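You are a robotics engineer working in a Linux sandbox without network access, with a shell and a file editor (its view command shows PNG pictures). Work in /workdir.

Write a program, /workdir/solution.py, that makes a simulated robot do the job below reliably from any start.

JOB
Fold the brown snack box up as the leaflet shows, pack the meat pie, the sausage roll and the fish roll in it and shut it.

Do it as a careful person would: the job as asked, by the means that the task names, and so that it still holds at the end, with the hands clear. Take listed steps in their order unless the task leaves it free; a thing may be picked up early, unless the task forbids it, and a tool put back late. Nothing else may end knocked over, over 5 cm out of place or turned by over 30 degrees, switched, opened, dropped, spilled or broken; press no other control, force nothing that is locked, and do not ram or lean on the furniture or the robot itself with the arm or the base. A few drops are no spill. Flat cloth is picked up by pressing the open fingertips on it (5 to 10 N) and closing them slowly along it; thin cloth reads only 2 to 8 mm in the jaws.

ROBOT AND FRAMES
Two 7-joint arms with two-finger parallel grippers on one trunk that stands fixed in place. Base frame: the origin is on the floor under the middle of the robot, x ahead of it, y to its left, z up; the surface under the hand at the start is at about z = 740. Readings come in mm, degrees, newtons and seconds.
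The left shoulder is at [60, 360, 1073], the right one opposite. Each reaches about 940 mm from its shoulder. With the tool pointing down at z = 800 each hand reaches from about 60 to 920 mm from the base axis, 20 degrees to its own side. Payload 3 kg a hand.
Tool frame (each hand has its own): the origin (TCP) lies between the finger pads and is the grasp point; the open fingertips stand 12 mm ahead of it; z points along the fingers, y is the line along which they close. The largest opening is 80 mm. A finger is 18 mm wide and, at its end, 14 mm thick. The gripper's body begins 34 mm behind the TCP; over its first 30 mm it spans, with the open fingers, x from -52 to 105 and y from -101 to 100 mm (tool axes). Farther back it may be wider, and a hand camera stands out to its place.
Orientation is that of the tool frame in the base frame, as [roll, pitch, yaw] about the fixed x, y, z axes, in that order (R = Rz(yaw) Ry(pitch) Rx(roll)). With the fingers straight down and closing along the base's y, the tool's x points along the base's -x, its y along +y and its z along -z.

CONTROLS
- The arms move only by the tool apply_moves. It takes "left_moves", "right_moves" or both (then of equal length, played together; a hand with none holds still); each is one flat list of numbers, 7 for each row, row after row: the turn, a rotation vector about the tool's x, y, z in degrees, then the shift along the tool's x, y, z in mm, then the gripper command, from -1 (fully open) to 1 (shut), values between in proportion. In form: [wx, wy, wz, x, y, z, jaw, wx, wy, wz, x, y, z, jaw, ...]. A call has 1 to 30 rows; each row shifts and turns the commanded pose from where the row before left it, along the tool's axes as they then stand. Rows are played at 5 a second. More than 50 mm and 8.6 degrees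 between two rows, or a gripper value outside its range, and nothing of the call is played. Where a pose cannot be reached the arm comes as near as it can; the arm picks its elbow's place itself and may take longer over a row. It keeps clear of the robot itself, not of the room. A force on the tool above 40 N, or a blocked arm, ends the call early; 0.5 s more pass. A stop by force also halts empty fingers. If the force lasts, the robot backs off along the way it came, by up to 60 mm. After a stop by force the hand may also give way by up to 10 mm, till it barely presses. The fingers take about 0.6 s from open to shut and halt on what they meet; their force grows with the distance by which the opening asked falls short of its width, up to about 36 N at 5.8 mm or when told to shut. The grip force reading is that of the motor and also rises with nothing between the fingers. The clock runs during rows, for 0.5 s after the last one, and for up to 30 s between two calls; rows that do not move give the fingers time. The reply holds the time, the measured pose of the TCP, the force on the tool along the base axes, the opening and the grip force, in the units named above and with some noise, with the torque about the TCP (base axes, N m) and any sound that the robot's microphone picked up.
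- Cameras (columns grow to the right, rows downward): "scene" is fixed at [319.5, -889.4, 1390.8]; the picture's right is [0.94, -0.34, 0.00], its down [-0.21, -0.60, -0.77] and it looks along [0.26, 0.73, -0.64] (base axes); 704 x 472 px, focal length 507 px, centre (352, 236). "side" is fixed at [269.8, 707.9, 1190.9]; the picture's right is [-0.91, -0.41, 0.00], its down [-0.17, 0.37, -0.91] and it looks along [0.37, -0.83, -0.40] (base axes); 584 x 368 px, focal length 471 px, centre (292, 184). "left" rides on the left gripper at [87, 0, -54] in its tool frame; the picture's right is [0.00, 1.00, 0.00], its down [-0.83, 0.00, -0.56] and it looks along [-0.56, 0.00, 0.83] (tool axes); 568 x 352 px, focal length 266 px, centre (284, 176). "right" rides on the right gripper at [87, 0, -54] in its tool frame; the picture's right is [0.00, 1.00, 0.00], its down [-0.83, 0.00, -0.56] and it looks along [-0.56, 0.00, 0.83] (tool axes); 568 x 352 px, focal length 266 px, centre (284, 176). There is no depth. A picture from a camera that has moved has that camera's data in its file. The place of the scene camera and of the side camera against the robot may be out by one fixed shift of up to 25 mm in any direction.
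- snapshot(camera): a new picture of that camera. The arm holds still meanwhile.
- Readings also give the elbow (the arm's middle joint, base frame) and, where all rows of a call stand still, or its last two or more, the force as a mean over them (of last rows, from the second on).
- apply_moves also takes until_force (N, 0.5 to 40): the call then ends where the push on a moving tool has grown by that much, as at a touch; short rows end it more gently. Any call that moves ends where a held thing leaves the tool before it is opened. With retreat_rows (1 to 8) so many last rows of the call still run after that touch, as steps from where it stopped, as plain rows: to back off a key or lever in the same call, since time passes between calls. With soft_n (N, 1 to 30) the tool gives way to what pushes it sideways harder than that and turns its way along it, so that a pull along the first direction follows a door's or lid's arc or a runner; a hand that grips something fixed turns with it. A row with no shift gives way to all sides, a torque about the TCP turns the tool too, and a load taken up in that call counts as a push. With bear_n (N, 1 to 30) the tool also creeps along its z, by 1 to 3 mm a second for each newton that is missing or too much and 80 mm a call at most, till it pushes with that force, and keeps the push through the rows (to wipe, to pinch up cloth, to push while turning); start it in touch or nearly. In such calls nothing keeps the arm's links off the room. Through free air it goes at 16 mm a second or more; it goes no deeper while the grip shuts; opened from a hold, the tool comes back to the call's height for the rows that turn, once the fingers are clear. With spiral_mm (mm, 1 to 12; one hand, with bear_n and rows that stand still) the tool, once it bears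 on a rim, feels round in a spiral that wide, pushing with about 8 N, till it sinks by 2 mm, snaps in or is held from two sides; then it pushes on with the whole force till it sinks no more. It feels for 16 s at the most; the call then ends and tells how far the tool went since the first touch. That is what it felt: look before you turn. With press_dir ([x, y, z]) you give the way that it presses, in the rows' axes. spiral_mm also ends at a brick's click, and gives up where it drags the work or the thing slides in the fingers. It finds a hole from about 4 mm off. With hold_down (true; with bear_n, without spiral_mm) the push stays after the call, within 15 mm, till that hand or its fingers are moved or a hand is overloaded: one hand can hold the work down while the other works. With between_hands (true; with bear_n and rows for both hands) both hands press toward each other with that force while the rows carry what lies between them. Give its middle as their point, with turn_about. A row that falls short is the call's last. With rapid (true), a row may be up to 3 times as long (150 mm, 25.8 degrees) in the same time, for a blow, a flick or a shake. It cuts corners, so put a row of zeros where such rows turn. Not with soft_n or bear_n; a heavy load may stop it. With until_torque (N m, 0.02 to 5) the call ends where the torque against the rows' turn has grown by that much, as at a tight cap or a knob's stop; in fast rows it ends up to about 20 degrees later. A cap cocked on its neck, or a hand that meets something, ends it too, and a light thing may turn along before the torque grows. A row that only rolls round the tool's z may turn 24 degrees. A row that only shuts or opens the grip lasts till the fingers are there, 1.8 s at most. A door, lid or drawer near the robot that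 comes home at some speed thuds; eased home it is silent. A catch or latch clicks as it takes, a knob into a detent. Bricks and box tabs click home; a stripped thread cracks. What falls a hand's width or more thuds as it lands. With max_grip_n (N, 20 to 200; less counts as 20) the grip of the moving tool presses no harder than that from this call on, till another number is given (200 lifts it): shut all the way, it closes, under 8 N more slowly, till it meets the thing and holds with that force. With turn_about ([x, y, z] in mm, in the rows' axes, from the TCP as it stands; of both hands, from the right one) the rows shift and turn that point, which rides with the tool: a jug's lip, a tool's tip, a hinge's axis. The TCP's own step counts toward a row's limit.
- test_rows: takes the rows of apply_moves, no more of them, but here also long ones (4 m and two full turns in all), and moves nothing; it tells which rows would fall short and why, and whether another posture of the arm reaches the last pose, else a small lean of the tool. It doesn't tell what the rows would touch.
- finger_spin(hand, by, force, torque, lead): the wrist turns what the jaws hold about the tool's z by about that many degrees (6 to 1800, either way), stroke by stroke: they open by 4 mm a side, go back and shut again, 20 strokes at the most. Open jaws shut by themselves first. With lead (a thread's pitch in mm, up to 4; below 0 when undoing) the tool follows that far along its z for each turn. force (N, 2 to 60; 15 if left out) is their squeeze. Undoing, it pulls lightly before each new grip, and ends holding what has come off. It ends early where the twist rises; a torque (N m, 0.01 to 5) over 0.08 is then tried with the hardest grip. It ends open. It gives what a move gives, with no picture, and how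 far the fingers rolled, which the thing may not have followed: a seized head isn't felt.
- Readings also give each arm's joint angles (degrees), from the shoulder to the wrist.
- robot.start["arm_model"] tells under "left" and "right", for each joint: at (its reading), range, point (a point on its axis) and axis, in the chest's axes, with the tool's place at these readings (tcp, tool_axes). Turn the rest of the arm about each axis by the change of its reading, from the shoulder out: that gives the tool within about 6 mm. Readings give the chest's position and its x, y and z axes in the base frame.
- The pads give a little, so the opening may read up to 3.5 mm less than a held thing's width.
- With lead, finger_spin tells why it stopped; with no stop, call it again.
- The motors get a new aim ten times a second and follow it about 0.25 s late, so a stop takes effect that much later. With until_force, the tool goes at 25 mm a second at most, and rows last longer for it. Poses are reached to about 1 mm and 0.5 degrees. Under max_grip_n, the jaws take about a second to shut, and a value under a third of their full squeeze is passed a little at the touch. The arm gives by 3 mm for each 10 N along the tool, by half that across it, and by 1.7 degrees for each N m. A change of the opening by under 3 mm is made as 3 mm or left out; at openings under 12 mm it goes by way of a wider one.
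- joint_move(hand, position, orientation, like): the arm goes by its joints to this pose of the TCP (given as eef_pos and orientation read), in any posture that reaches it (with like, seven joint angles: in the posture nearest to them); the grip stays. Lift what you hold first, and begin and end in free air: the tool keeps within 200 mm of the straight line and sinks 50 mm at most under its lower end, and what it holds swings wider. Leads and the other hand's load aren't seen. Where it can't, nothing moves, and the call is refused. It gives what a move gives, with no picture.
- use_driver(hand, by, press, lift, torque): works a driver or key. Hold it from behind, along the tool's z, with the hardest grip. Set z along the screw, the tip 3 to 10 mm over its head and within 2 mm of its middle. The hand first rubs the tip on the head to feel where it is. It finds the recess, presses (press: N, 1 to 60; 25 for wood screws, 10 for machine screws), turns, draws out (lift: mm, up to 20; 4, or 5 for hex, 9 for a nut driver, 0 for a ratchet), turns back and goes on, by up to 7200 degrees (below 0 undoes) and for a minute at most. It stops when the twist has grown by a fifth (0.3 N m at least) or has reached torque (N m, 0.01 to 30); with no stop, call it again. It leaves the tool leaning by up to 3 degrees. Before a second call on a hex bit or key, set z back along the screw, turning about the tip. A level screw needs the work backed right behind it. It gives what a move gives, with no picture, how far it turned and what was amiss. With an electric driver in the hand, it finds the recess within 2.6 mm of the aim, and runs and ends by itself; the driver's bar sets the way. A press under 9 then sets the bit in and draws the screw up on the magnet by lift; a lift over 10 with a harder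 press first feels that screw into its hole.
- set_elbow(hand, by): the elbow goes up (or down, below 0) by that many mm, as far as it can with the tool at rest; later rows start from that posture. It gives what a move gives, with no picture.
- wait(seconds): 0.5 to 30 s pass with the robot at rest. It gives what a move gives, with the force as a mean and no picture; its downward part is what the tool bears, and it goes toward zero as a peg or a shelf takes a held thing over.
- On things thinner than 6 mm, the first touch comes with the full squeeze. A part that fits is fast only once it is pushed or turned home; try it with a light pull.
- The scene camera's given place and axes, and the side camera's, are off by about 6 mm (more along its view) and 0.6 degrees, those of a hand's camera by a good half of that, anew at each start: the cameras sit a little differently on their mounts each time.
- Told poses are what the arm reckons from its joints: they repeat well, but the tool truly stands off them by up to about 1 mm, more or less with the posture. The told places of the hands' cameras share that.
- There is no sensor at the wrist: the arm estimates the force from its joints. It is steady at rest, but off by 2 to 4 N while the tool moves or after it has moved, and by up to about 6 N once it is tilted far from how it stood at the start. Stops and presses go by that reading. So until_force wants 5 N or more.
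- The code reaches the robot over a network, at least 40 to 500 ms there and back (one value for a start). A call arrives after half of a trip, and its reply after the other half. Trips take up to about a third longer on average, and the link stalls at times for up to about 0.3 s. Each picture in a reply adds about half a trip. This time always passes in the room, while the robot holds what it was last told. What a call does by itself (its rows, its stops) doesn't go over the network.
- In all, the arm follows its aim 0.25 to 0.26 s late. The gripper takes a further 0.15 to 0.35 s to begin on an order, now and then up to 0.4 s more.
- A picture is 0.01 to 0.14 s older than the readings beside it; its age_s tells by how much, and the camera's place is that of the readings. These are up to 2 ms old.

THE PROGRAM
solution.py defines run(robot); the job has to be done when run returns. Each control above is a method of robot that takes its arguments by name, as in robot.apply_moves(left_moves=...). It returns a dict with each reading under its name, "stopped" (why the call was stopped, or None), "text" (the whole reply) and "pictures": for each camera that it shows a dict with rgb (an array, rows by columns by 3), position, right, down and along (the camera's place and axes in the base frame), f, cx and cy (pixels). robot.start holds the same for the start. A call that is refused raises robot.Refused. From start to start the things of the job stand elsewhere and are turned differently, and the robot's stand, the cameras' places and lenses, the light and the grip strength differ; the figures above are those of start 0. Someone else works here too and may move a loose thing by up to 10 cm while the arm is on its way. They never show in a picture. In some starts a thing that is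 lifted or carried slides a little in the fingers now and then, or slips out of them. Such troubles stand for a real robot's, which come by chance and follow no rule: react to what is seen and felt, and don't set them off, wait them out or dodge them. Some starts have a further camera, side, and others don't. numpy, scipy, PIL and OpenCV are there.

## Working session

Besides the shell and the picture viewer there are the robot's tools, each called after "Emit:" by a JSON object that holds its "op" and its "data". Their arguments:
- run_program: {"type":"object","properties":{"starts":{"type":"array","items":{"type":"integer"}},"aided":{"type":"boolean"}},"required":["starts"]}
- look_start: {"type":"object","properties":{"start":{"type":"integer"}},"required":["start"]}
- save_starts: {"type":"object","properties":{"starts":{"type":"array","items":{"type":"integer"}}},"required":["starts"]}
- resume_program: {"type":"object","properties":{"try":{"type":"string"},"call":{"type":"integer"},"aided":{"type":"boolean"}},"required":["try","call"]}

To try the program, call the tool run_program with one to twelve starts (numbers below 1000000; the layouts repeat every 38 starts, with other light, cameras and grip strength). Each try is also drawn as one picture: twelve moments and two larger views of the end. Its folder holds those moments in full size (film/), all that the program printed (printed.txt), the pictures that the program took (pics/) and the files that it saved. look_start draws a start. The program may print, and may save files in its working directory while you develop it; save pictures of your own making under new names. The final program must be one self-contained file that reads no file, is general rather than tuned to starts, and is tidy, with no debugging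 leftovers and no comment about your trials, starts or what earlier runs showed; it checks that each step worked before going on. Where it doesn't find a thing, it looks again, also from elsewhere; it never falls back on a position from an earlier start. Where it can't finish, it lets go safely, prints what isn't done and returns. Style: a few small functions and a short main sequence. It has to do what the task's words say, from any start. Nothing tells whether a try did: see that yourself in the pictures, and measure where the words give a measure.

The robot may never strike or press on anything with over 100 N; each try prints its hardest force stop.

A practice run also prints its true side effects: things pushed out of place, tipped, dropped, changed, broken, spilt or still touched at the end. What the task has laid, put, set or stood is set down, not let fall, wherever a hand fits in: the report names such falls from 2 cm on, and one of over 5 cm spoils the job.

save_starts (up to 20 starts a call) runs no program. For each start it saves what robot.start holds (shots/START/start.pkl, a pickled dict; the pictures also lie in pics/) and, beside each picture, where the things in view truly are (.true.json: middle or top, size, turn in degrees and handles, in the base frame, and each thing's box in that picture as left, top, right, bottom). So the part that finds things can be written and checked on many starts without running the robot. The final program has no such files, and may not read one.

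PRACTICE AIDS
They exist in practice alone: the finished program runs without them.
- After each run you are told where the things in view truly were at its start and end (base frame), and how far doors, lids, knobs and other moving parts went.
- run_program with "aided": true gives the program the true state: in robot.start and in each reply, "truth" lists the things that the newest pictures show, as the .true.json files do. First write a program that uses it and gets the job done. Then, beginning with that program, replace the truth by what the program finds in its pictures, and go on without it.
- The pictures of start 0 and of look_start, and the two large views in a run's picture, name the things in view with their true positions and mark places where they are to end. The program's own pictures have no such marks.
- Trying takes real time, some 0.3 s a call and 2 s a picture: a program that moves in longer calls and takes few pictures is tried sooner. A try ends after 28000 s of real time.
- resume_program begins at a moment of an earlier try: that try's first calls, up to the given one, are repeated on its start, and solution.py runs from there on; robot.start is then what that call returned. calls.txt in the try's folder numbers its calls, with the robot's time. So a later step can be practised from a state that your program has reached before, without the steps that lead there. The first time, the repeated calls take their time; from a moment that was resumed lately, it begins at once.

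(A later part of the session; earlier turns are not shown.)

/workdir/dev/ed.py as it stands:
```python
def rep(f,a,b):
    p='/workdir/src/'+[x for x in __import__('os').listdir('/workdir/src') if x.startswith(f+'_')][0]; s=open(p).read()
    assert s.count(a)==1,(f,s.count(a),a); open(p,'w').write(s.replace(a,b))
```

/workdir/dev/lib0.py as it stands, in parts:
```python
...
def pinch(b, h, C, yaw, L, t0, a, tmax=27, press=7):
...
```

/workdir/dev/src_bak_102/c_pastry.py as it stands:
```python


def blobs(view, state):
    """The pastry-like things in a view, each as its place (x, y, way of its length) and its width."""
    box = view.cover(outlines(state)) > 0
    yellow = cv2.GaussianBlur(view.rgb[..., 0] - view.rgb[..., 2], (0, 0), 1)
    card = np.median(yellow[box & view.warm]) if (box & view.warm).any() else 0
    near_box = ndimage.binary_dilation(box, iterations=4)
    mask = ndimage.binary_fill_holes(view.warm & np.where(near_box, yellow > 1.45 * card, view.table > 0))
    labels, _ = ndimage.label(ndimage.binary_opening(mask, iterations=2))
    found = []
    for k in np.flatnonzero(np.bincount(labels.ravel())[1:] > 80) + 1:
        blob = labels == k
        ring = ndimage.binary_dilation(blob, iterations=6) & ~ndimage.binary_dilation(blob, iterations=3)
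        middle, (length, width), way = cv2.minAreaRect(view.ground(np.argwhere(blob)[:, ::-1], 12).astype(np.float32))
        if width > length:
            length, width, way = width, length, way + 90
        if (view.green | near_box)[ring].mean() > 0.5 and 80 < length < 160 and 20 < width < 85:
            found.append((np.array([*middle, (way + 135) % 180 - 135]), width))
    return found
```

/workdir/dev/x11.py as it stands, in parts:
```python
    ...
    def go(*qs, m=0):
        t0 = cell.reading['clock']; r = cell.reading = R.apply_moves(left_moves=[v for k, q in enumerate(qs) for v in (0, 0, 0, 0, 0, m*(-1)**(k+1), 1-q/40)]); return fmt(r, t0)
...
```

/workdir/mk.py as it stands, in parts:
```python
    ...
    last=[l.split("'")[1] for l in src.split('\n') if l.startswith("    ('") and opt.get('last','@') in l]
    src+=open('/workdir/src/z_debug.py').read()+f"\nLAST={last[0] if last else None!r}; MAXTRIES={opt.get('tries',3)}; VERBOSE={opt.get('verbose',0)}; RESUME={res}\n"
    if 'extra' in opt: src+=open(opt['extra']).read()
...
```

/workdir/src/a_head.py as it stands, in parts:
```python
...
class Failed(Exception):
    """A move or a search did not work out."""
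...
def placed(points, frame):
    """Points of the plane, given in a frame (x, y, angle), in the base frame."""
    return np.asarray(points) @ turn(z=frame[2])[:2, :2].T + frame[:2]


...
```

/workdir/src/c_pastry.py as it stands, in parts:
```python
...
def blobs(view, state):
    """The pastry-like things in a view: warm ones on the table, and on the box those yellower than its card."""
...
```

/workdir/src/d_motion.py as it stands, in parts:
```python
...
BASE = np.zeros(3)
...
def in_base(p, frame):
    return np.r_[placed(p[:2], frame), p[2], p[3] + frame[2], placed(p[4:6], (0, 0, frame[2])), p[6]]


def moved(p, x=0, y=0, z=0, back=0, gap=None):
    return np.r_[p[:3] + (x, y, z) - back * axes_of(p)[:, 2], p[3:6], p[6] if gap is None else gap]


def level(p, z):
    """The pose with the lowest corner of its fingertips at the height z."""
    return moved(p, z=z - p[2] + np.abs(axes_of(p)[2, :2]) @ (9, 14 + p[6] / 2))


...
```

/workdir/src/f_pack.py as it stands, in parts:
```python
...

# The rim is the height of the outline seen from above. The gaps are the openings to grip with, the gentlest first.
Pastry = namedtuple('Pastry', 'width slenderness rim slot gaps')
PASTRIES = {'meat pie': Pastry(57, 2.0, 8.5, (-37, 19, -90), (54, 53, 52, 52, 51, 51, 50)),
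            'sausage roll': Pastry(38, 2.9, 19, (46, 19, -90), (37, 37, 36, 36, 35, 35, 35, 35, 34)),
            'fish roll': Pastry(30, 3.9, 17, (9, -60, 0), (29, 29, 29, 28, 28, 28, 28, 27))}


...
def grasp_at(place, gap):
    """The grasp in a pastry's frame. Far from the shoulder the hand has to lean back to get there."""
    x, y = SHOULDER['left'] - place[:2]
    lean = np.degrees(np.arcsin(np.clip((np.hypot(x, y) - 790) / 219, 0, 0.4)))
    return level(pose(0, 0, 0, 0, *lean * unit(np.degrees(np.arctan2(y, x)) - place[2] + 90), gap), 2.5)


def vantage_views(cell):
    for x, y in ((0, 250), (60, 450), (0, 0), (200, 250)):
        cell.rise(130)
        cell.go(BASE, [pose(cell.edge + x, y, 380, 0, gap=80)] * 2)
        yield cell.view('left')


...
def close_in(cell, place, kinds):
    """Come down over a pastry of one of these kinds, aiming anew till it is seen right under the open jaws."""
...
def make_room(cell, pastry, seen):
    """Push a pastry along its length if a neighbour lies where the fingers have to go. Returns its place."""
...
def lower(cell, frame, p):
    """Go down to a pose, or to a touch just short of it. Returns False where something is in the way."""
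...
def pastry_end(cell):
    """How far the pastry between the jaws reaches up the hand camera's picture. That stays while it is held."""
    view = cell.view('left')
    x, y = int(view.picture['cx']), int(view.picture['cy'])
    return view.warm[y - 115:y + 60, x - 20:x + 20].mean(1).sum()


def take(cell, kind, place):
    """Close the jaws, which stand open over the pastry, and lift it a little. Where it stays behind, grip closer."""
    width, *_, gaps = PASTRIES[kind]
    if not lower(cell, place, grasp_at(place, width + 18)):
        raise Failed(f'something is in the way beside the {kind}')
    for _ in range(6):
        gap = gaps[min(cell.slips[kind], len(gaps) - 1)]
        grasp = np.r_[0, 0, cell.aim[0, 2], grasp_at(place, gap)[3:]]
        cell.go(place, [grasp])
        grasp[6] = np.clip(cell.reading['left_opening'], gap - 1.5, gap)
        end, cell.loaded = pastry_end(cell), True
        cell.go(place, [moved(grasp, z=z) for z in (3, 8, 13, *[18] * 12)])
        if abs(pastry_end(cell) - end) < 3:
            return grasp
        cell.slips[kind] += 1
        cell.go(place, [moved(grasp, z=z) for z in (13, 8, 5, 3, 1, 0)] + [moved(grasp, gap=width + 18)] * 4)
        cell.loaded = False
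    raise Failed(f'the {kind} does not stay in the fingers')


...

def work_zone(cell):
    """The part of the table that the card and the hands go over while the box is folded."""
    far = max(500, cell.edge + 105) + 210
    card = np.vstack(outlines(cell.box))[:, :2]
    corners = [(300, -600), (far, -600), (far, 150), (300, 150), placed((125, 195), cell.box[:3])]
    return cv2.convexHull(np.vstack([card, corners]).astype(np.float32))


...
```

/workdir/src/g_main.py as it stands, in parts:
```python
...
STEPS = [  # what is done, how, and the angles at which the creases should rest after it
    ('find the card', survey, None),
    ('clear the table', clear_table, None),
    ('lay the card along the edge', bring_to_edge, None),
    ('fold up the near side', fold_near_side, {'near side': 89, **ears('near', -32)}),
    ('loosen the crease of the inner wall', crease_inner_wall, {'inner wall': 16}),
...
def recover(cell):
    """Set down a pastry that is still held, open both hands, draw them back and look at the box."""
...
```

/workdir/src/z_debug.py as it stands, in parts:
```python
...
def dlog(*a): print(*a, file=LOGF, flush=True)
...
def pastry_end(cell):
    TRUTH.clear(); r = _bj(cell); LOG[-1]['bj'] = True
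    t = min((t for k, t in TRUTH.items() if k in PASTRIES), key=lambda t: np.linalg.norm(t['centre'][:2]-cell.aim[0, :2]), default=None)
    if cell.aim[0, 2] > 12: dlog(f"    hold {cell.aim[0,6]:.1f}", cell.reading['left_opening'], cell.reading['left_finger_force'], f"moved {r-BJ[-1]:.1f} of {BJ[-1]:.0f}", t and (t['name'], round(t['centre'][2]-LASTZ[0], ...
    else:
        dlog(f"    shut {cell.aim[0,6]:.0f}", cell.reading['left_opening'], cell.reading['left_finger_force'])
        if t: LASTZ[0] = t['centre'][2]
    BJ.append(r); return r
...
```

```bash
cd /workdir; ls runs | tail -12; for d in runs/115_*; do echo $d; grep "^T " $d/log.txt; done; cat src/a_head.py src/c_pastry.py
```

```text
111_start11
111_start23
111_start36
111_start5
111_start9
112_start10
112_start36
113_start36
114_start23
114_start36
115_start23
115_start36
runs/115_start23
T meat 1.2:60.1/0.1 1.3:56.9/0.3 2.0:55.6/0.4 55.6/0.6 55.6/0.2
T meat 1.2:59.5/0.1 1.3:56.7/0.1 1.5:55.1/0.7 55.1/0.5 55.1/0.3
T meat 1.0:60.1/0.0 1.3:56.9/0.0 1.9:55.6/0.2 55.6/0.3 55.4/0.2
T meat 1.2:59.5/0.0 1.3:56.7/0.8 1.4:55.1/1.1 55.1/0.1 55.1/0.2
T meat 1.2:60.1/0.0 1.4:56.9/0.1 1.9:55.9/0.4 55.9/0.7 55.9/0.6
T meat 1.2:59.8/0.1 1.5:56.9/0.0 1.9:55.9/0.4 55.9/0.4 55.9/0.3
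T meat 1.0:60.1/0.0 1.3:56.9/0.0 2.0:56.2/0.3 55.4/0.1 55.4/0.0
T meat 1.2:59.5/0.1 1.4:56.7/0.8 1.9:53.6/1.1 56.7/0.0 54.9/0.8
T meat 1.1:59.8/0.0 1.3:56.9/0.2 2.2:55.4/0.0 55.4/0.2 55.4/0.1
T meat 1.2:59.5/0.1 1.3:56.7/0.5 1.9:55.9/0.4 48.4/6.4 55.4/0.6
T saus 1.0:42.1/0.0 1.5:39.0/0.2 1.4:36.4/1.1 36.4/1.1 36.4/1.3
T saus 1.3:42.4/0.0 1.3:39.5/0.0 1.4:36.9/1.3 36.7/0.6 36.7/0.8
T saus 1.2:41.6/0.1 1.4:38.7/0.1 1.4:36.4/2.5 36.1/1.1 36.1/1.6
T saus 1.2:42.1/0.0 1.3:39.0/0.0 1.4:36.9/1.9 36.9/1.7 36.9/1.9
T saus 1.3:41.9/0.0 1.3:39.0/0.1 1.4:36.4/2.2 36.4/1.7 36.4/1.4
T saus 1.2:41.6/0.1 1.3:38.5/0.1 1.5:36.1/2.3 36.1/1.3 36.1/1.8
T saus 1.0:42.1/0.1 1.3:39.3/0.0 1.4:36.4/1.3 36.7/0.7 36.7/0.8
T saus 1.3:41.6/0.1 1.3:38.5/0.0 1.9:37.2/0.1 37.2/0.3 37.2/0.2
T saus 1.0:42.4/0.1 1.3:39.3/0.1 1.5:36.7/1.3 36.7/1.1 36.9/0.7
T saus 1.5:41.9/0.0 1.3:38.7/0.0 1.4:36.1/0.7 36.1/1.0 36.1/0.6
T fish 1.2:34.1/0.0 1.3:30.9/0.1 1.5:28.6/1.2 28.3/0.9 28.3/0.8
T fish 1.5:34.3/0.1 1.3:31.5/0.1 1.4:28.9/1.3 28.9/1.5 28.9/1.5
T fish 1.2:33.8/0.0 1.4:30.9/0.0 1.4:28.3/1.0 28.3/1.5 28.3/0.6
T fish 1.2:34.3/0.0 1.4:31.2/0.0 1.5:28.6/0.9 28.6/0.5 28.6/1.1
T fish 1.0:33.5/0.1 1.3:30.7/0.1 1.9:29.6/0.1 29.6/0.0 29.6/0.1
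T fish 1.3:33.5/0.0 1.3:30.7/0.0 1.4:27.8/0.3 27.8/0.6 27.8/1.1
T fish 1.0:33.8/0.0 1.4:30.9/0.1 1.4:28.1/0.7 28.1/1.3 28.1/0.8
T fish 1.0:34.3/0.1 1.3:31.2/0.1 1.5:28.3/0.9 28.6/0.3 28.6/0.7
T fish 1.2:33.5/0.1 1.3:30.4/0.0 1.4:27.8/1.7 27.8/1.4 27.8/0.8
T fish 1.2:33.8/0.0 1.4:30.9/0.1 1.4:28.1/1.1 28.3/0.9 28.3/1.4
runs/115_start36
T meat 1.2:60.0/0.0 1.3:57.0/0.2 1.9:55.9/0.0 55.9/0.2 55.9/0.8
T meat 1.0:60.0/0.1 1.3:57.0/0.2 1.4:54.3/0.9 54.3/0.6 54.3/1.3
T meat 1.0:60.3/0.1 1.3:57.3/0.1 1.4:54.5/0.5 54.5/0.7 54.5/0.7
T meat 1.2:60.5/0.2 1.3:57.5/0.2 1.9:56.8/0.0 55.9/5.0 56.8/0.0
T meat 1.0:59.8/0.0 1.3:56.8/0.1 1.9:55.4/0.5 55.4/0.9 55.4/0.5
T meat 1.2:59.6/0.1 1.3:56.8/0.3 1.4:54.7/0.7 54.5/0.3 54.5/0.5
T meat 1.0:59.6/0.0 1.3:56.8/0.7 1.9:55.0/0.9 55.0/0.3 55.0/0.4
T meat 1.2:60.0/0.1 1.3:57.0/0.0 2.1:56.1/0.3 56.1/0.4 56.1/0.7
T meat 1.2:60.3/0.1 1.3:57.3/0.0 1.4:54.5/0.3 54.5/0.8 54.5/0.9
T meat 1.0:60.5/0.0 1.3:57.5/0.1 1.4:54.7/1.0 54.7/0.7 54.7/1.1
T saus 1.2:41.6/0.1 1.3:38.9/0.2 1.4:36.1/0.9 36.1/1.2 36.1/1.4
T saus 1.0:42.1/0.0 1.3:39.1/0.1 1.4:36.6/1.3 36.6/0.6 36.6/1.0
T saus 1.2:41.6/0.0 1.3:38.6/0.1 1.9:37.5/0.0 37.5/0.1 37.5/0.1
T saus 1.0:41.4/0.1 1.2:38.4/0.1 1.4:35.9/1.3 35.9/1.6 35.9/1.1
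T saus 1.0:41.9/0.1 1.3:38.9/0.1 1.4:36.3/1.2 36.1/1.0 36.1/1.1
T saus 1.2:42.1/0.0 1.3:39.1/0.1 1.4:36.6/0.9 36.6/1.1 36.6/1.1
T saus 1.2:41.4/0.0 1.3:38.4/0.1 1.4:35.9/1.6 35.9/1.3 35.9/1.2
T saus 1.2:41.9/0.0 1.3:38.9/0.0 1.4:36.1/0.7 36.3/1.7 36.1/0.9
T saus 1.2:42.1/0.1 1.4:39.1/0.0 1.4:36.6/1.2 36.6/1.3 36.6/1.1
T saus 1.2:41.6/0.1 1.3:38.6/0.1 1.4:36.1/1.2 35.9/0.7 35.9/1.1
T fish 1.6:33.8/0.2 1.3:31.1/0.1 1.4:28.5/2.0 28.5/1.4 28.5/1.9
T fish 1.2:33.6/0.1 1.3:30.6/0.1 1.9:29.4/0.1 29.4/0.2 29.4/0.0
T fish 1.0:34.5/0.0 1.3:31.5/0.0 1.4:28.8/1.0 28.8/1.0 28.8/0.2
T fish 1.0:33.8/0.0 1.3:30.8/0.1 1.4:28.3/1.0 28.3/1.0 28.3/1.6
T fish 1.2:34.3/0.0 1.3:31.3/0.0 1.4:28.5/0.5 28.5/1.0 28.5/1.2
T fish 1.0:33.6/0.0 1.3:30.6/0.0 1.5:28.1/0.9 28.1/1.1 28.1/1.1
T fish 1.0:34.0/0.1 1.3:31.1/0.1 1.4:28.3/0.8 28.3/1.2 28.3/1.1
T fish 1.0:34.5/0.0 1.3:31.5/0.1 1.3:28.8/0.9 28.8/0.7 28.8/0.3
T fish 1.0:33.8/0.1 1.3:30.6/0.1 1.4:28.1/1.1 28.1/1.3 28.1/1.5
T fish 1.0:34.0/0.1 1.3:31.1/0.2 1.4:28.3/1.1 28.5/1.3 28.5/1.1
"""Fold the snack box, pack the three pastries in it and shut it.

Lengths are in mm and angles in degrees; z is the height over the table. Most poses are given in the box's frame:
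its origin is the middle of the box's floor, y points to the front wall and x to the side wall far from the robot.
"""
import contextlib
import re
from collections import Counter, namedtuple
from functools import partial

import cv2
import numpy as np
from scipy import ndimage, optimize
from scipy.spatial.transform import Rotation

TABLE = np.array([0, 0, 740.])
SHOULDER = {'left': np.array([60, 360]), 'right': np.array([60, -360])}
HANDS = tuple(SHOULDER)
HALF = 1.35  # half the card's thickness


class Failed(Exception):
    """A move or a search did not work out."""


def turn(x=0., y=0., z=0.):
    return cv2.Rodrigues(np.radians([x, y, z]))[0]


def unit(angle):
    return np.array([np.cos(np.radians(angle)), np.sin(np.radians(angle))])


def placed(points, frame):
    """Points of the plane, given in a frame (x, y, angle), in the base frame."""
    return np.asarray(points) @ turn(z=frame[2])[:2, :2].T + frame[:2]


def blank():
    """The cut card. Each panel has a parent, a crease (a point of it and the way across it) and an outline."""
    def whole(half):
        return half + [(-x, y) for x, y in half[::-1]]
    panels = {
        'floor': (None, None, whole([(91.5, 96.5), (91.5, -96.6)])),
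        'front wall': ('floor', (0, 96.5, 90), whole([(91.5, 96.5), (91.5, 149.5)])),
        'inner wall': ('front wall', (0, 149.5, 90), whole([(88.5, 149.5), (86, 209), (68, 209), (66, 212), (35, 212),
                                                            (33, 209)])),
        'back wall': ('floor', (0, -96.6, -90), whole([(90, -96.6), (90, -149.6)])),
        'lid': ('back wall', (0, -149.6, -90), whole([(87.1, -149.6), (87.1, -332.6)])),
        'flap': ('lid', (0, -332.6, -90), whole([(81, -332.6), (71, -377)]))}
    for name, s in (('near', -1), ('far', 1)):
        side = [(91.5, 93.2), (144.7, 93.2), (144.7, -93.2), (91.5, -93.2)]
        wing = [(87.1, -155), (100, -159), (112.5, -170), (123, -186), (132, -206), (132, -308), (87.1, -325)]
        panels[name + ' side'] = ('floor', (91.5 * s, 0, 90 - 90 * s), np.multiply(side, (s, 1)))
        panels[name + ' wing'] = ('lid', (87.1 * s, 0, 90 - 90 * s), np.multiply(wing, (s, 1)))
        for end, e, tip in (('front', 1, 154.3), ('back', -1, 152.6)):
            ear = [(93.5, 93.2), (93.5, tip), (132, tip), (142.7, tip - 19), (142.7, 93.2)]
            panels[f'{name} {end} ear'] = (name + ' side', (0, 93.2 * e, 90 * e), np.multiply(ear, (s, e)))
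    return panels


PANELS = blank()
CREASES = list(PANELS)[1:]


Blob = namedtuple('Blob', 'place width slenderness')  # a place is x, y and the way of the thing's length


def blobs(view, state):
    """The pastry-like things in a view: warm ones on the table, and on the box those yellower than its card."""
    box = view.cover(outlines(state)) > 0
    yellow = cv2.GaussianBlur(view.rgb[..., 0] - view.rgb[..., 2], (0, 0), 1)
    card = np.median(yellow[box & view.warm]) if (box & view.warm).any() else 0
    near_box = ndimage.binary_dilation(box, iterations=4)
    mask = ndimage.binary_fill_holes(view.warm & np.where(near_box, yellow > 1.45 * card, view.table > 0))
    labels, _ = ndimage.label(ndimage.binary_opening(mask, iterations=2))
    found = []
    for k in np.flatnonzero(np.bincount(labels.ravel())[1:] > 80) + 1:
        blob = labels == k
        ring = ndimage.binary_dilation(blob, iterations=6) & ~ndimage.binary_dilation(blob, iterations=3)
        middle, (length, width), way = cv2.minAreaRect(view.ground(np.argwhere(blob)[:, ::-1], 12).astype(np.float32))
        if width > length:
            length, width, way = width, length, way + 90
        if (view.green | near_box)[ring].mean() > 0.5 and 80 < length < 160 and 20 < width < 85:
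            found.append(Blob(np.array([*middle, (way + 135) % 180 - 135]), width, length / width))
    return found
```

```bash
cd /workdir; cp -r src dev/src_bak_115; python - <<'EOF'
exec(open('/workdir/dev/ed.py').read())
rep('f', """# The rim is the height of the outline seen from above. The gaps are the openings to grip with, the gentlest first.
Pastry = namedtuple('Pastry', 'width slenderness rim slot gaps')
PASTRIES = {'meat pie': Pastry(57, 2.0, 8.5, (-37, 19, -90), (54, 53, 52, 52, 51, 51, 50)),
            'sausage roll': Pastry(38, 2.9, 19, (46, 19, -90), (37, 37, 36, 36, 35, 35, 35, 35, 34)),
            'fish roll': Pastry(30, 3.9, 17, (9, -60, 0), (29, 29, 29, 28, 28, 28, 28, 27))}
""", """# The rim is the height of the outline seen from above. The gaps are the gentlest and the firmest opening to grip with.
Pastry = namedtuple('Pastry', 'width slenderness rim slot gaps')
PASTRIES = {'meat pie': Pastry(57, 2.0, 8.5, (-37, 19, -90), (53, 50)),
            'sausage roll': Pastry(38, 2.9, 19, (46, 19, -90), (36.3, 34.2)),
            'fish roll': Pastry(30, 3.9, 17, (9, -60, 0), (28.3, 26.9))}
""")
s=open('/workdir/src/f_pack.py').read()
a=s.index('def take(cell'); b=s.index('def work_zone')
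new='''def pinch(cell, grasp, gap):
    """Close the jaws from this base pose to about that gap. Returns the opening to go on asking for.

    Jaws that are stopped short of their order press on hard, which a slim roll does not stand. For these they make
    their smallest step, 3 mm, from right beside it, and the order is eased while they are under way.
    """
    if gap > 45:
        cell.go(BASE, [moved(grasp, gap=gap)])
        return np.clip(cell.reading['left_opening'], gap - 1.5, gap)
    cell.go(BASE, [moved(grasp, gap=gap + 5.6)])
    cell.go(BASE, [moved(grasp, gap=cell.reading['left_opening'] - 2.1)])
    eased = cell.reading['left_opening'] - 1.25
    cell.go(BASE, [moved(grasp, z=1, gap=eased - 0.95)] + [moved(grasp, z=z, gap=eased) for z in (0, 1, 0)])
    return eased


def take(cell, kind, place):
    """Close the jaws, which stand open over the pastry, and lift it a little. Where it stays behind, grip closer."""
    width, *_, gaps = PASTRIES[kind]
    if not lower(cell, place, grasp_at(place, width + 18)):
        raise Failed(f'something is in the way beside the {kind}')
    grasp = np.r_[0, 0, cell.aim[0, 2], grasp_at(place, width)[3:]]
    for _ in range(6):
        grasp[6] = pinch(cell, in_base(grasp, place), np.interp(cell.slips[kind], (0, 7), gaps))
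        end, cell.loaded = pastry_end(cell), True
        cell.go(place, [moved(grasp, z=z) for z in (3, 8, 13, *[18] * 12)])
        if abs(pastry_end(cell) - end) < 3:
            return grasp
        cell.slips[kind] += 1
        cell.go(place, [moved(grasp, z=z) for z in (13, 8, 5, 3, 1, 0)] + [moved(grasp, gap=width + 18)] * 4)
        cell.loaded = False
    raise Failed(f'the {kind} does not stay in the fingers')


def carry(cell, grasp, place, goal, height):
    """Go smoothly, just clear of the other pastries, and at this height near the box."""
    way = []
    for share in np.sin(np.linspace(0, np.pi / 2, 27)) ** 2:
        frame = place + share * (goal - place)
        x, y = placed(frame[:2] - cell.box[:2], (0, 0, -cell.box[2]))
        way.append(in_base(moved(grasp, z=np.interp(max(abs(x), y), (175, 235), (height, 33))), frame))
    cell.go(BASE, way[:1], step=6)
    cell.go(BASE, way)


def transfer(cell, kind, place, goal, height, floor):
    """Carry a pastry over what is this high and set it down on a floor of that height, or else take it back."""
    grasp = take(cell, kind, place)
    carry(cell, grasp, place, goal, height)
    if not lower(cell, goal, moved(grasp, z=floor + 2)):
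        carry(cell, grasp, goal, place, height)
        raise Failed(f'something lies where the {kind} has to go')
    loose, cell.loaded = moved(cell.aim[0], gap=PASTRIES[kind].width + 7), False
    cell.go(BASE, [loose, loose, level(loose, 80)], step=20)


'''
open('/workdir/src/f_pack.py','w').write(s[:a]+new+s[b:])
EOF
cat > dev/x5.py <<'EOF'
def exp(cell):
    for rnd in range(2):
        for kind in PASTRIES:
            try:
                for view in vantage_views(cell):
                    seen = blobs(view, cell.box)
                    if len(seen) >= 3: break
                for pastry in sorted(seen, key=partial(unlikeness, kind=kind)):
                    found, place = close_in(cell, make_room(cell, pastry, seen), [kind])
                    if found: break
                else: raise Failed('not found '+kind)
                grasp = take(cell, kind, place)
                goal = place+(-120, -100, 45)
                carry(cell, grasp, place, goal, 33); carry(cell, grasp, goal, place, 33); dlog('    END'); pastry_end(cell)
                if not lower(cell, place, moved(grasp, z=2)): raise Failed('blocked')
                loose, cell.loaded = moved(cell.aim[0], gap=PASTRIES[kind].width + 7), False
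                cell.go(BASE, [loose, loose, level(loose, 80)], step=20)
            except Failed as e:
                dlog('  FAILED', e); recover(cell)
    raise SystemExit
STEPS[1] = ('clear the table', exp, None)
EOF
python - <<'EOF'
s=open('/workdir/src/z_debug.py').read()
s=s.replace('''dlog(f"    shut {cell.aim[0,6]:.0f}"''','''dlog(f"    shut {cell.aim[0,6]:.1f}"''')
open('/workdir/src/z_debug.py','w').write(s)
EOF
python mk.py extra=dev/x5.py
```

```text
1275 lines
```

Emit:
{"op": "run_program", "data": {"starts": [0,5,23,36,11,9], "aided": true}}

```text
start 0: the program ran to its end; ended at 321 s after 192 calls; force stops 0; side effects: none; picture: runs/116_start0/film.png
truly, at the start (base frame, mm): brown snack box middle [600.0, -181.0, 741.0], turned 175.0 degrees; meat pie middle [554.0, 151.0, 753.0], turned 83.0 degrees; brown snack box inside top [600.0, -183.0, 743.0], turned 175.0 degrees; sausage roll middle [784.0, 65.0, 753.0], turned 99.0 degrees; fish roll middle [585.0, 277.0, 752.0], turned -7.0 degrees; brown snack box back wall middle [591.0, -304.0, 741.0], turned to -0.0 degrees (shut 90.0, open 0.0); brown snack box right back ear middle [473.0, -294.0, 741.0], turned to 0.0 degrees (shut 90.0, open 0.0); brown snack box lid middle [581.0, -421.0, 741.0], turned to 0.0 degrees (shut 90.0, open 0.0); brown snack box right lid wing middle [473.0, -416.0, 741.0], turned to 0.0 degrees (shut 90.0, open 0.0); brown snack box right side middle [483.0, -171.0, 741.0], turned to 0.0 degrees (shut 90.0, open 0.0); brown snack box left back ear middle [708.0, -312.0, 741.0], turned to 0.0 degrees (shut 90.0, open 0.0); brown snack box left lid wing middle [689.0, -433.0, 741.0], turned to 0.0 degrees (shut 90.0, open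 0.0); brown snack box left side middle [718.0, -190.0, 741.0], turned to 0.0 degrees (shut 90.0, open 0.0); brown snack box lid flap middle [572.0, -534.0, 741.0], turned to 0.0 degrees (shut 90.0, open 0.0); brown snack box front wall middle [610.0, -58.0, 741.0], turned to -0.0 degrees (shut 90.0, open 0.0); brown snack box right front ear middle [493.0, -49.0, 741.0], turned to -0.0 degrees (shut 90.0, open 0.0)
truly, at the end (base frame, mm): brown snack box middle [600.0, -181.0, 741.0], turned 175.0 degrees; meat pie middle [618.0, 117.0, 753.0], turned 95.0 degrees; brown snack box inside top [600.0, -183.0, 743.0], turned 175.0 degrees; sausage roll middle [788.0, 64.0, 753.0], turned 99.0 degrees; fish roll middle [585.0, 278.0, 752.0], turned -7.0 degrees; brown snack box lid middle [581.0, -421.0, 741.0], turned to 0.0 degrees (shut 90.0, open 0.0); brown snack box lid flap middle [572.0, -534.0, 741.0], turned to 0.0 degrees (shut 90.0, open 0.0); brown snack box right lid wing middle [473.0, -416.0, 741.0], turned to 0.0 degrees (shut 90.0, open 0.0); brown snack box left lid wing middle [689.0, -433.0, 741.0], turned to 0.0 degrees (shut 90.0, open 0.0); brown snack box back wall middle [591.0, -304.0, 741.0], turned to -0.0 degrees (shut 90.0, open 0.0); brown snack box right back ear middle [473.0, -294.0, 741.0], turned to 0.0 degrees (shut 90.0, open 0.0); brown snack box inner wall middle [615.0, 1.0, 741.0], turned to -0.0 degrees (shut 90.0, open 0.0); brown snack box left back ear middle [708.0, -312.0, 741.0], turned to 0.0 degrees (shut 90.0, open 0.0); brown snack box wall top middle [613.0, -28.0, 741.0], turned to -0.0 degrees (shut 90.0, open 0.0); brown snack box front wall middle [610.0, -58.0, 741.0], turned to -0.0 degrees (shut 90.0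, open 0.0); brown snack box right front ear middle [493.0, -49.0, 741.0], turned to -0.0 degrees (shut 90.0, open 0.0)
truly, parts that move: brown snack box back wall turns from 90 (shut) to 0 (open) degrees: -0 at the start, -0 to -0 on the way, -0 at the end; brown snack box right back ear turns from 90 (shut) to 0 (open) degrees: 0 at the start, 0 to 0 on the way, 0 at the end; brown snack box lid turns from 90 (shut) to 0 (open) degrees: 0 at the start, 0 to 0 on the way, 0 at the end; brown snack box right lid wing turns from 90 (shut) to 0 (open) degrees: 0 at the start, 0 to 0 on the way, 0 at the end; brown snack box right side turns from 90 (shut) to 0 (open) degrees: 0 at the start, 0 to 0 on the way, 0 at the end; brown snack box left back ear turns from 90 (shut) to 0 (open) degrees: 0 at the start, 0 to 0 on the way, 0 at the end; brown snack box left lid wing turns from 90 (shut) to 0 (open) degrees: 0 at the start, 0 to 0 on the way, 0 at the end; brown snack box left side turns from 90 (shut) to 0 (open) degrees: 0 at the start, 0 to 0 on the way, 0 at the end

start 5: the program ran to its end; ended at 319 s after 183 calls; force stops 0; side effects: none; picture: runs/116_start5/film.png
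truly, at the start (base frame, mm): brown snack box middle [650.0, 5.0, 741.0], turned 149.0 degrees; meat pie middle [466.0, 334.0, 753.0], turned -9.0 degrees; brown snack box inside top [649.0, 3.0, 743.0], turned 149.0 degrees; sausage roll middle [494.0, 210.0, 753.0], turned -108.0 degrees; fish roll middle [610.0, 278.0, 752.0], turned -15.0 degrees; brown snack box right back ear middle [486.0, -40.0, 741.0], turned to 0.0 degrees (shut 90.0, open 0.0); brown snack box right lid wing middle [432.0, -150.0, 741.0], turned to 0.0 degrees (shut 90.0, open 0.0); brown snack box back wall middle [587.0, -101.0, 741.0], turned to -0.0 degrees (shut 90.0, open 0.0); brown snack box right side middle [549.0, 65.0, 741.0], turned to 0.0 degrees (shut 90.0, open 0.0); brown snack box lid middle [527.0, -202.0, 741.0], turned to 0.0 degrees (shut 90.0, open 0.0); brown snack box left back ear middle [689.0, -161.0, 741.0], turned to 0.0 degrees (shut 90.0, open 0.0); brown snack box right front ear middle [612.0, 170.0, 741.0], turned to -0.0 degrees (shut 90.0, open 0.0); brown snack box left lid wing middle [617.0, -261.0, 741.0], turned to 0.0 degrees (shut 90.0, open 0.0); brown snack box lid flap middle [468.0, -300.0, 741.0], turned to 0.0 degrees (shut 90.0, open 0.0); brown snack box left side middle [752.0, -56.0, 741.0], turned to 0.0 degrees (shut 90.0, open 0.0); brown snack box front wall middle [714.0, 111.0, 741.0], turned to -0.0 degrees (shut 90.0, open 0.0)
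truly, at the end (base frame, mm): brown snack box middle [650.0, 5.0, 741.0], turned 149.0 degrees; meat pie middle [466.0, 336.0, 753.0], turned -8.0 degrees; brown snack box inside top [649.0, 3.0, 743.0], turned 149.0 degrees; sausage roll middle [426.0, 201.0, 753.0], turned -106.0 degrees; fish roll middle [610.0, 278.0, 752.0], turned -15.0 degrees; brown snack box right front ear middle [612.0, 170.0, 741.0], turned to -0.0 degrees (shut 90.0, open 0.0); brown snack box inner wall middle [744.0, 161.0, 741.0], turned to -0.0 degrees (shut 90.0, open 0.0); brown snack box wall top middle [729.0, 136.0, 741.0], turned to -0.0 degrees (shut 90.0, open 0.0); brown snack box front wall middle [714.0, 111.0, 741.0], turned to -0.0 degrees (shut 90.0, open 0.0); brown snack box left lid wing middle [617.0, -261.0, 741.0], turned to 0.0 degrees (shut 90.0, open 0.0); brown snack box right side middle [549.0, 65.0, 741.0], turned to 0.0 degrees (shut 90.0, open 0.0); brown snack box lid middle [527.0, -202.0, 741.0], turned to 0.0 degrees (shut 90.0, open 0.0); brown snack box lid flap middle [468.0, -300.0, 741.0], turned to 0.0 degrees (shut 90.0, open 0.0); brown snack box left back ear middle [689.0, -161.0, 741.0], turned to 0.0 degrees (shut 90.0, open 0.0); brown snack box back wall middle [587.0, -101.0, 741.0], turned to -0.0 degrees (shut 90.0, open 0.0); brown snack box right lid wing middle [432.0, -150.0, 741.0], turned to 0.0 degrees (shut 90.0, open 0.0)
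truly, parts that move: brown snack box right back ear turns from 90 (shut) to 0 (open) degrees: 0 at the start, 0 to 0 on the way, 0 at the end; brown snack box right lid wing turns from 90 (shut) to 0 (open) degrees: 0 at the start, 0 to 0 on the way, 0 at the end; brown snack box back wall turns from 90 (shut) to 0 (open) degrees: -0 at the start, -0 to -0 on the way, -0 at the end; brown snack box right side turns from 90 (shut) to 0 (open) degrees: 0 at the start, 0 to 0 on the way, 0 at the end; brown snack box lid turns from 90 (shut) to 0 (open) degrees: 0 at the start, 0 to 0 on the way, 0 at the end; brown snack box left back ear turns from 90 (shut) to 0 (open) degrees: 0 at the start, 0 to 0 on the way, 0 at the end; brown snack box right front ear turns from 90 (shut) to 0 (open) degrees: -0 at the start, -0 to -0 on the way, -0 at the end; brown snack box left lid wing turns from 90 (shut) to 0 (open) degrees: 0 at the start, 0 to 0 on the way, 0 at the end

start 23: the program ran to its end; ended at 341 s after 202 calls; force stops 0; side effects: none; picture: runs/116_start23/film.png
truly, at the start (base frame, mm): brown snack box middle [655.0, -108.0, 741.0], turned 151.0 degrees; meat pie middle [614.0, 199.0, 753.0], turned -153.0 degrees; brown snack box inside top [654.0, -110.0, 743.0], turned 151.0 degrees; sausage roll middle [795.0, 225.0, 753.0], turned 126.0 degrees; fish roll middle [564.0, 325.0, 752.0], turned -168.0 degrees; brown snack box right back ear middle [493.0, -158.0, 741.0], turned to 0.0 degrees (shut 90.0, open 0.0); brown snack box back wall middle [596.0, -216.0, 741.0], turned to -0.0 degrees (shut 90.0, open 0.0); brown snack box right lid wing middle [442.0, -270.0, 741.0], turned to 0.0 degrees (shut 90.0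, open 0.0); brown snack box lid middle [538.0, -319.0, 741.0], turned to 0.0 degrees (shut 90.0, open 0.0); brown snack box right side middle [552.0, -51.0, 741.0], turned to 0.0 degrees (shut 90.0, open 0.0); brown snack box left back ear middle [699.0, -272.0, 741.0], turned to 0.0 degrees (shut 90.0, open 0.0); brown snack box left lid wing middle [631.0, -374.0, 741.0], turned to 0.0 degrees (shut 90.0, open 0.0); brown snack box lid flap middle [484.0, -418.0, 741.0], turned to 0.0 degrees (shut 90.0, open 0.0); brown snack box left side middle [759.0, -165.0, 741.0], turned to 0.0 degrees (shut 90.0, open 0.0); brown snack box right front ear middle [611.0, 56.0, 741.0], turned to -0.0 degrees (shut 90.0, open 0.0); brown snack box front wall middle [715.0, 0.0, 741.0], turned to -0.0 degrees (shut 90.0, open 0.0)
truly, at the end (base frame, mm): brown snack box middle [655.0, -108.0, 741.0], turned 151.0 degrees; meat pie middle [614.0, 200.0, 753.0], turned -154.0 degrees; brown snack box inside top [654.0, -110.0, 743.0], turned 151.0 degrees; sausage roll middle [797.0, 227.0, 753.0], turned 126.0 degrees; fish roll middle [564.0, 327.0, 752.0], turned -167.0 degrees; brown snack box lid middle [538.0, -319.0, 741.0], turned to 0.0 degrees (shut 90.0, open 0.0); brown snack box left lid wing middle [631.0, -374.0, 741.0], turned to 0.0 degrees (shut 90.0, open 0.0); brown snack box lid flap middle [484.0, -418.0, 741.0], turned to 0.0 degrees (shut 90.0, open 0.0); brown snack box back wall middle [596.0, -216.0, 741.0], turned to -0.0 degrees (shut 90.0, open 0.0); brown snack box left back ear middle [699.0, -272.0, 741.0], turned to 0.0 degrees (shut 90.0, open 0.0); brown snack box right lid wing middle [442.0, -270.0, 741.0], turned to 0.0 degrees (shut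 90.0, open 0.0); brown snack box right front ear middle [611.0, 56.0, 741.0], turned to -0.0 degrees (shut 90.0, open 0.0); brown snack box right back ear middle [493.0, -158.0, 741.0], turned to 0.0 degrees (shut 90.0, open 0.0); brown snack box inner wall middle [743.0, 52.0, 741.0], turned to -0.0 degrees (shut 90.0, open 0.0); brown snack box left side middle [759.0, -165.0, 741.0], turned to 0.0 degrees (shut 90.0, open 0.0); brown snack box wall top middle [729.0, 26.0, 741.0], turned to -0.0 degrees (shut 90.0, open 0.0)
truly, parts that move: brown snack box right back ear turns from 90 (shut) to 0 (open) degrees: 0 at the start, 0 to 0 on the way, 0 at the end; brown snack box back wall turns from 90 (shut) to 0 (open) degrees: -0 at the start, -0 to -0 on the way, -0 at the end; brown snack box right lid wing turns from 90 (shut) to 0 (open) degrees: 0 at the start, 0 to 0 on the way, 0 at the end; brown snack box lid turns from 90 (shut) to 0 (open) degrees: 0 at the start, 0 to 0 on the way, 0 at the end; brown snack box right side turns from 90 (shut) to 0 (open) degrees: 0 at the start, 0 to 0 on the way, 0 at the end; brown snack box left back ear turns from 90 (shut) to 0 (open) degrees: 0 at the start, 0 to 0 on the way, 0 at the end; brown snack box left lid wing turns from 90 (shut) to 0 (open) degrees: 0 at the start, 0 to 0 on the way, 0 at the end; brown snack box lid flap turns from 90 (shut) to 0 (open) degrees: 0 at the start, 0 to 0 on the way, 0 at the end

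start 36: the program ran to its end; ended at 304 s after 184 calls; force stops 0; side effects: none; picture: runs/116_start36/film.png
truly, at the start (base frame, mm): brown snack box middle [660.0, -168.0, 741.0], turned 163.0 degrees; meat pie middle [511.0, 125.0, 753.0], turned 138.0 degrees; brown snack box inside top [660.0, -170.0, 743.0], turned 163.0 degrees; sausage roll middle [654.0, 133.0, 753.0], turned 121.0 degrees; fish roll middle [752.0, 389.0, 752.0], turned 4.0 degrees; brown snack box back wall middle [625.0, -286.0, 741.0], turned to -0.0 degrees (shut 90.0, open 0.0); brown snack box right back ear middle [512.0, -252.0, 741.0], turned to 0.0 degrees (shut 90.0, open 0.0); brown snack box right side middle [547.0, -134.0, 741.0], turned to 0.0 degrees (shut 90.0, open 0.0); brown snack box left back ear middle [738.0, -319.0, 741.0], turned to 0.0 degrees (shut 90.0, open 0.0); brown snack box lid middle [591.0, -399.0, 741.0], turned to 0.0 degrees (shut 90.0, open 0.0); brown snack box left side middle [773.0, -202.0, 741.0], turned to 0.0 degrees (shut 90.0, open 0.0); brown snack box right lid wing middle [486.0, -372.0, 741.0], turned to 0.0 degrees (shut 90.0, open 0.0); brown snack box left lid wing middle [693.0, -433.0, 741.0], turned to 0.0 degrees (shut 90.0, open 0.0); brown snack box front wall middle [695.0, -50.0, 741.0], turned to -0.0 degrees (shut 90.0, open 0.0); brown snack box right front ear middle [582.0, -17.0, 741.0], turned to -0.0 degrees (shut 90.0, open 0.0); brown snack box wall top middle [704.0, -21.0, 741.0], turned to -0.0 degrees (shut 90.0, open 0.0)
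truly, at the end (base frame, mm): brown snack box middle [660.0, -168.0, 741.0], turned 163.0 degrees; meat pie middle [512.0, 126.0, 753.0], turned 137.0 degrees; brown snack box inside top [660.0, -170.0, 743.0], turned 163.0 degrees; sausage roll middle [656.0, 134.0, 753.0], turned 121.0 degrees; fish roll middle [752.0, 388.0, 752.0], turned 4.0 degrees; brown snack box lid middle [591.0, -399.0, 741.0], turned to 0.0 degrees (shut 90.0, open 0.0); brown snack box lid flap middle [558.0, -508.0, 741.0], turned to 0.0 degrees (shut 90.0, open 0.0); brown snack box right lid wing middle [486.0, -372.0, 741.0], turned to 0.0 degrees (shut 90.0, open 0.0); brown snack box left lid wing middle [693.0, -433.0, 741.0], turned to 0.0 degrees (shut 90.0, open 0.0); brown snack box back wall middle [625.0, -286.0, 741.0], turned to -0.0 degrees (shut 90.0, open 0.0); brown snack box right back ear middle [512.0, -252.0, 741.0], turned to 0.0 degrees (shut 90.0, open 0.0); brown snack box left back ear middle [738.0, -319.0, 741.0], turned to 0.0 degrees (shut 90.0, open 0.0); brown snack box right side middle [547.0, -134.0, 741.0], turned to 0.0 degrees (shut 90.0, open 0.0); brown snack box left side middle [773.0, -202.0, 741.0], turned to 0.0 degrees (shut 90.0, open 0.0); brown snack box inner wall middle [712.0, 7.0, 741.0], turned to -0.0 degrees (shut 90.0, open 0.0); brown snack box wall top middle [704.0, -21.0, 741.0], turned to -0.0 degrees (shut 90.0, open 0.0)
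truly, parts that move: brown snack box back wall turns from 90 (shut) to 0 (open) degrees: -0 at the start, -0 to -0 on the way, -0 at the end; brown snack box right back ear turns from 90 (shut) to 0 (open) degrees: 0 at the start, 0 to 0 on the way, 0 at the end; brown snack box right side turns from 90 (shut) to 0 (open) degrees: 0 at the start, 0 to 0 on the way, 0 at the end; brown snack box left back ear turns from 90 (shut) to 0 (open) degrees: 0 at the start, 0 to 0 on the way, 0 at the end; brown snack box lid turns from 90 (shut) to 0 (open) degrees: 0 at the start, 0 to 0 on the way, 0 at the end; brown snack box left side turns from 90 (shut) to 0 (open) degrees: 0 at the start, 0 to 0 on the way, 0 at the end; brown snack box right lid wing turns from 90 (shut) to 0 (open) degrees: 0 at the start, 0 to 0 on the way, 0 at the end; brown snack box left lid wing turns from 90 (shut) to 0 (open) degrees: 0 at the start, 0 to 0 on the way, 0 at the end

start 11: the program ran to its end; ended at 406 s after 241 calls; force stops 0; side effects: none; picture: runs/116_start11/film.png
truly, at the start (base frame, mm): brown snack box middle [520.0, -19.0, 741.0], turned -178.0 degrees; meat pie middle [501.0, 292.0, 753.0], turned -92.0 degrees; brown snack box inside top [520.0, -20.0, 743.0], turned -178.0 degrees; sausage roll middle [424.0, 291.0, 753.0], turned -93.0 degrees; fish roll middle [641.0, 339.0, 752.0], turned 149.0 degrees; brown snack box left back ear middle [642.0, -137.0, 741.0], turned to 0.0 degrees (shut 90.0, open 0.0); brown snack box left side middle [638.0, -15.0, 741.0], turned to 0.0 degrees (shut 90.0, open 0.0); brown snack box back wall middle [524.0, -142.0, 741.0], turned to -0.0 degrees (shut 90.0, open 0.0); brown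 snack box left lid wing middle [636.0, -260.0, 741.0], turned to 0.0 degrees (shut 90.0, open 0.0); brown snack box lid middle [528.0, -260.0, 741.0], turned to 0.0 degrees (shut 90.0, open 0.0); brown snack box right back ear middle [406.0, -145.0, 741.0], turned to 0.0 degrees (shut 90.0, open 0.0); brown snack box left front ear middle [634.0, 108.0, 741.0], turned to -0.0 degrees (shut 90.0, open 0.0); brown snack box inner wall middle [514.0, 164.0, 741.0], turned to -0.0 degrees (shut 90.0, open 0.0); leaflet middle [939.0, -87.0, 873.0], turned -106.0 degrees; brown snack box right side middle [402.0, -23.0, 741.0], turned to 0.0 degrees (shut 90.0, open 0.0); brown snack box front wall middle [516.0, 105.0, 741.0], turned to -0.0 degrees (shut 90.0, open 0.0)
truly, at the end (base frame, mm): brown snack box middle [520.0, -19.0, 741.0], turned -178.0 degrees; meat pie middle [560.0, 395.0, 753.0], turned -117.0 degrees; brown snack box inside top [520.0, -20.0, 743.0], turned -178.0 degrees; sausage roll middle [427.0, 291.0, 753.0], turned -94.0 degrees; fish roll middle [641.0, 337.0, 752.0], turned 148.0 degrees; brown snack box right front ear middle [398.0, 100.0, 741.0], turned to -0.0 degrees (shut 90.0, open 0.0); brown snack box wall top middle [515.0, 134.0, 741.0], turned to -0.0 degrees (shut 90.0, open 0.0); brown snack box front wall middle [516.0, 105.0, 741.0], turned to -0.0 degrees (shut 90.0, open 0.0); brown snack box inner wall middle [514.0, 164.0, 741.0], turned to -0.0 degrees (shut 90.0, open 0.0); brown snack box lid middle [528.0, -260.0, 741.0], turned to 0.0 degrees (shut 90.0, open 0.0); brown snack box lid flap middle [532.0, -373.0, 741.0], turned to 0.0 degrees (shut 90.0, open 0.0); brown snack box right side middle [402.0, -23.0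, 741.0], turned to 0.0 degrees (shut 90.0, open 0.0); brown snack box left lid wing middle [636.0, -260.0, 741.0], turned to 0.0 degrees (shut 90.0, open 0.0); brown snack box right lid wing middle [421.0, -267.0, 741.0], turned to 0.0 degrees (shut 90.0, open 0.0); brown snack box back wall middle [524.0, -142.0, 741.0], turned to -0.0 degrees (shut 90.0, open 0.0); brown snack box left front ear middle [634.0, 108.0, 741.0], turned to -0.0 degrees (shut 90.0, open 0.0)
truly, parts that move: brown snack box left back ear turns from 90 (shut) to 0 (open) degrees: 0 at the start, 0 to 0 on the way, 0 at the end; brown snack box left side turns from 90 (shut) to 0 (open) degrees: 0 at the start, 0 to 0 on the way, 0 at the end; brown snack box back wall turns from 90 (shut) to 0 (open) degrees: -0 at the start, -0 to -0 on the way, -0 at the end; brown snack box left lid wing turns from 90 (shut) to 0 (open) degrees: 0 at the start, 0 to 0 on the way, 0 at the end; brown snack box lid turns from 90 (shut) to 0 (open) degrees: 0 at the start, 0 to 0 on the way, 0 at the end; brown snack box right back ear turns from 90 (shut) to 0 (open) degrees: 0 at the start, 0 to 0 on the way, 0 at the end; brown snack box left front ear turns from 90 (shut) to 0 (open) degrees: -0 at the start, -0 to -0 on the way, -0 at the end; brown snack box inner wall turns from 90 (shut) to 0 (open) degrees: -0 at the start, -0 to -0 on the way, -0 at the end

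start 9: the program ran to its end; ended at 317 s after 198 calls; force stops 0; side effects: none; picture: runs/116_start9/film.png
truly, at the start (base frame, mm): brown snack box middle [593.0, -34.0, 741.0], turned -176.0 degrees; meat pie middle [476.0, 369.0, 753.0], turned 4.0 degrees; brown snack box inside top [593.0, -36.0, 743.0], turned -176.0 degrees; sausage roll middle [702.0, 378.0, 753.0], turned -8.0 degrees; fish roll middle [612.0, 264.0, 752.0], turned 41.0 degrees; brown snack box left back ear middle [719.0, -149.0, 741.0], turned to 0.0 degrees (shut 90.0, open 0.0); brown snack box back wall middle [601.0, -157.0, 741.0], turned to -0.0 degrees (shut 90.0, open 0.0); brown snack box left side middle [711.0, -26.0, 741.0], turned to 0.0 degrees (shut 90.0, open 0.0); brown snack box left lid wing middle [717.0, -271.0, 741.0], turned to 0.0 degrees (shut 90.0, open 0.0); brown snack box lid middle [609.0, -275.0, 741.0], turned to 0.0 degrees (shut 90.0, open 0.0); brown snack box right back ear middle [483.0, -165.0, 741.0], turned to 0.0 degrees (shut 90.0, open 0.0); leaflet middle [952.0, -94.0, 873.0], turned -97.0 degrees; brown snack box right side middle [475.0, -42.0, 741.0], turned to 0.0 degrees (shut 90.0, open 0.0); brown snack box left front ear middle [702.0, 96.0, 741.0], turned to -0.0 degrees (shut 90.0, open 0.0); brown snack box front wall middle [584.0, 89.0, 741.0], turned to -0.0 degrees (shut 90.0, open 0.0); brown snack box inner wall middle [580.0, 148.0, 741.0], turned to -0.0 degrees (shut 90.0, open 0.0)
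truly, at the end (base frame, mm): brown snack box middle [593.0, -34.0, 741.0], turned -176.0 degrees; meat pie middle [475.0, 373.0, 753.0], turned 4.0 degrees; brown snack box inside top [593.0, -36.0, 743.0], turned -176.0 degrees; sausage roll middle [704.0, 381.0, 753.0], turned -8.0 degrees; fish roll middle [612.0, 266.0, 752.0], turned 40.0 degrees; brown snack box inner wall middle [580.0, 148.0, 741.0], turned to -0.0 degrees (shut 90.0, open 0.0); brown snack box wall top middle [582.0, 119.0, 741.0], turned to -0.0 degrees (shut 90.0, open 0.0); brown snack box front wall middle [584.0, 89.0, 741.0], turned to -0.0 degrees (shut 90.0, open 0.0); brown snack box left front ear middle [702.0, 96.0, 741.0], turned to -0.0 degrees (shut 90.0, open 0.0); brown snack box lid middle [609.0, -275.0, 741.0], turned to 0.0 degrees (shut 90.0, open 0.0); brown snack box right lid wing middle [502.0, -286.0, 741.0], turned to 0.0 degrees (shut 90.0, open 0.0); brown snack box right front ear middle [467.0, 80.0, 741.0], turned to -0.0 degrees (shut 90.0, open 0.0); brown snack box lid flap middle [617.0, -388.0, 741.0], turned to 0.0 degrees (shut 90.0, open 0.0); brown snack box back wall middle [601.0, -157.0, 741.0], turned to -0.0 degrees (shut 90.0, open 0.0); brown snack box left lid wing middle [717.0, -271.0, 741.0], turned to 0.0 degrees (shut 90.0, open 0.0); brown snack box right back ear middle [483.0, -165.0, 741.0], turned to 0.0 degrees (shut 90.0, open 0.0)
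truly, parts that move: brown snack box left back ear turns from 90 (shut) to 0 (open) degrees: 0 at the start, 0 to 0 on the way, 0 at the end; brown snack box back wall turns from 90 (shut) to 0 (open) degrees: -0 at the start, -0 to -0 on the way, -0 at the end; brown snack box left side turns from 90 (shut) to 0 (open) degrees: 0 at the start, 0 to 0 on the way, 0 at the end; brown snack box left lid wing turns from 90 (shut) to 0 (open) degrees: 0 at the start, 0 to 0 on the way, 0 at the end; brown snack box lid turns from 90 (shut) to 0 (open) degrees: 0 at the start, 0 to 0 on the way, 0 at the end; brown snack box right back ear turns from 90 (shut) to 0 (open) degrees: 0 at the start, 0 to 0 on the way, 0 at the end; brown snack box right side turns from 90 (shut) to 0 (open) degrees: 0 at the start, 0 to 0 on the way, 0 at the end; brown snack box left front ear turns from 90 (shut) to 0 (open) degrees: -0 at the start, -0 to -0 on the way, -0 at the end
```

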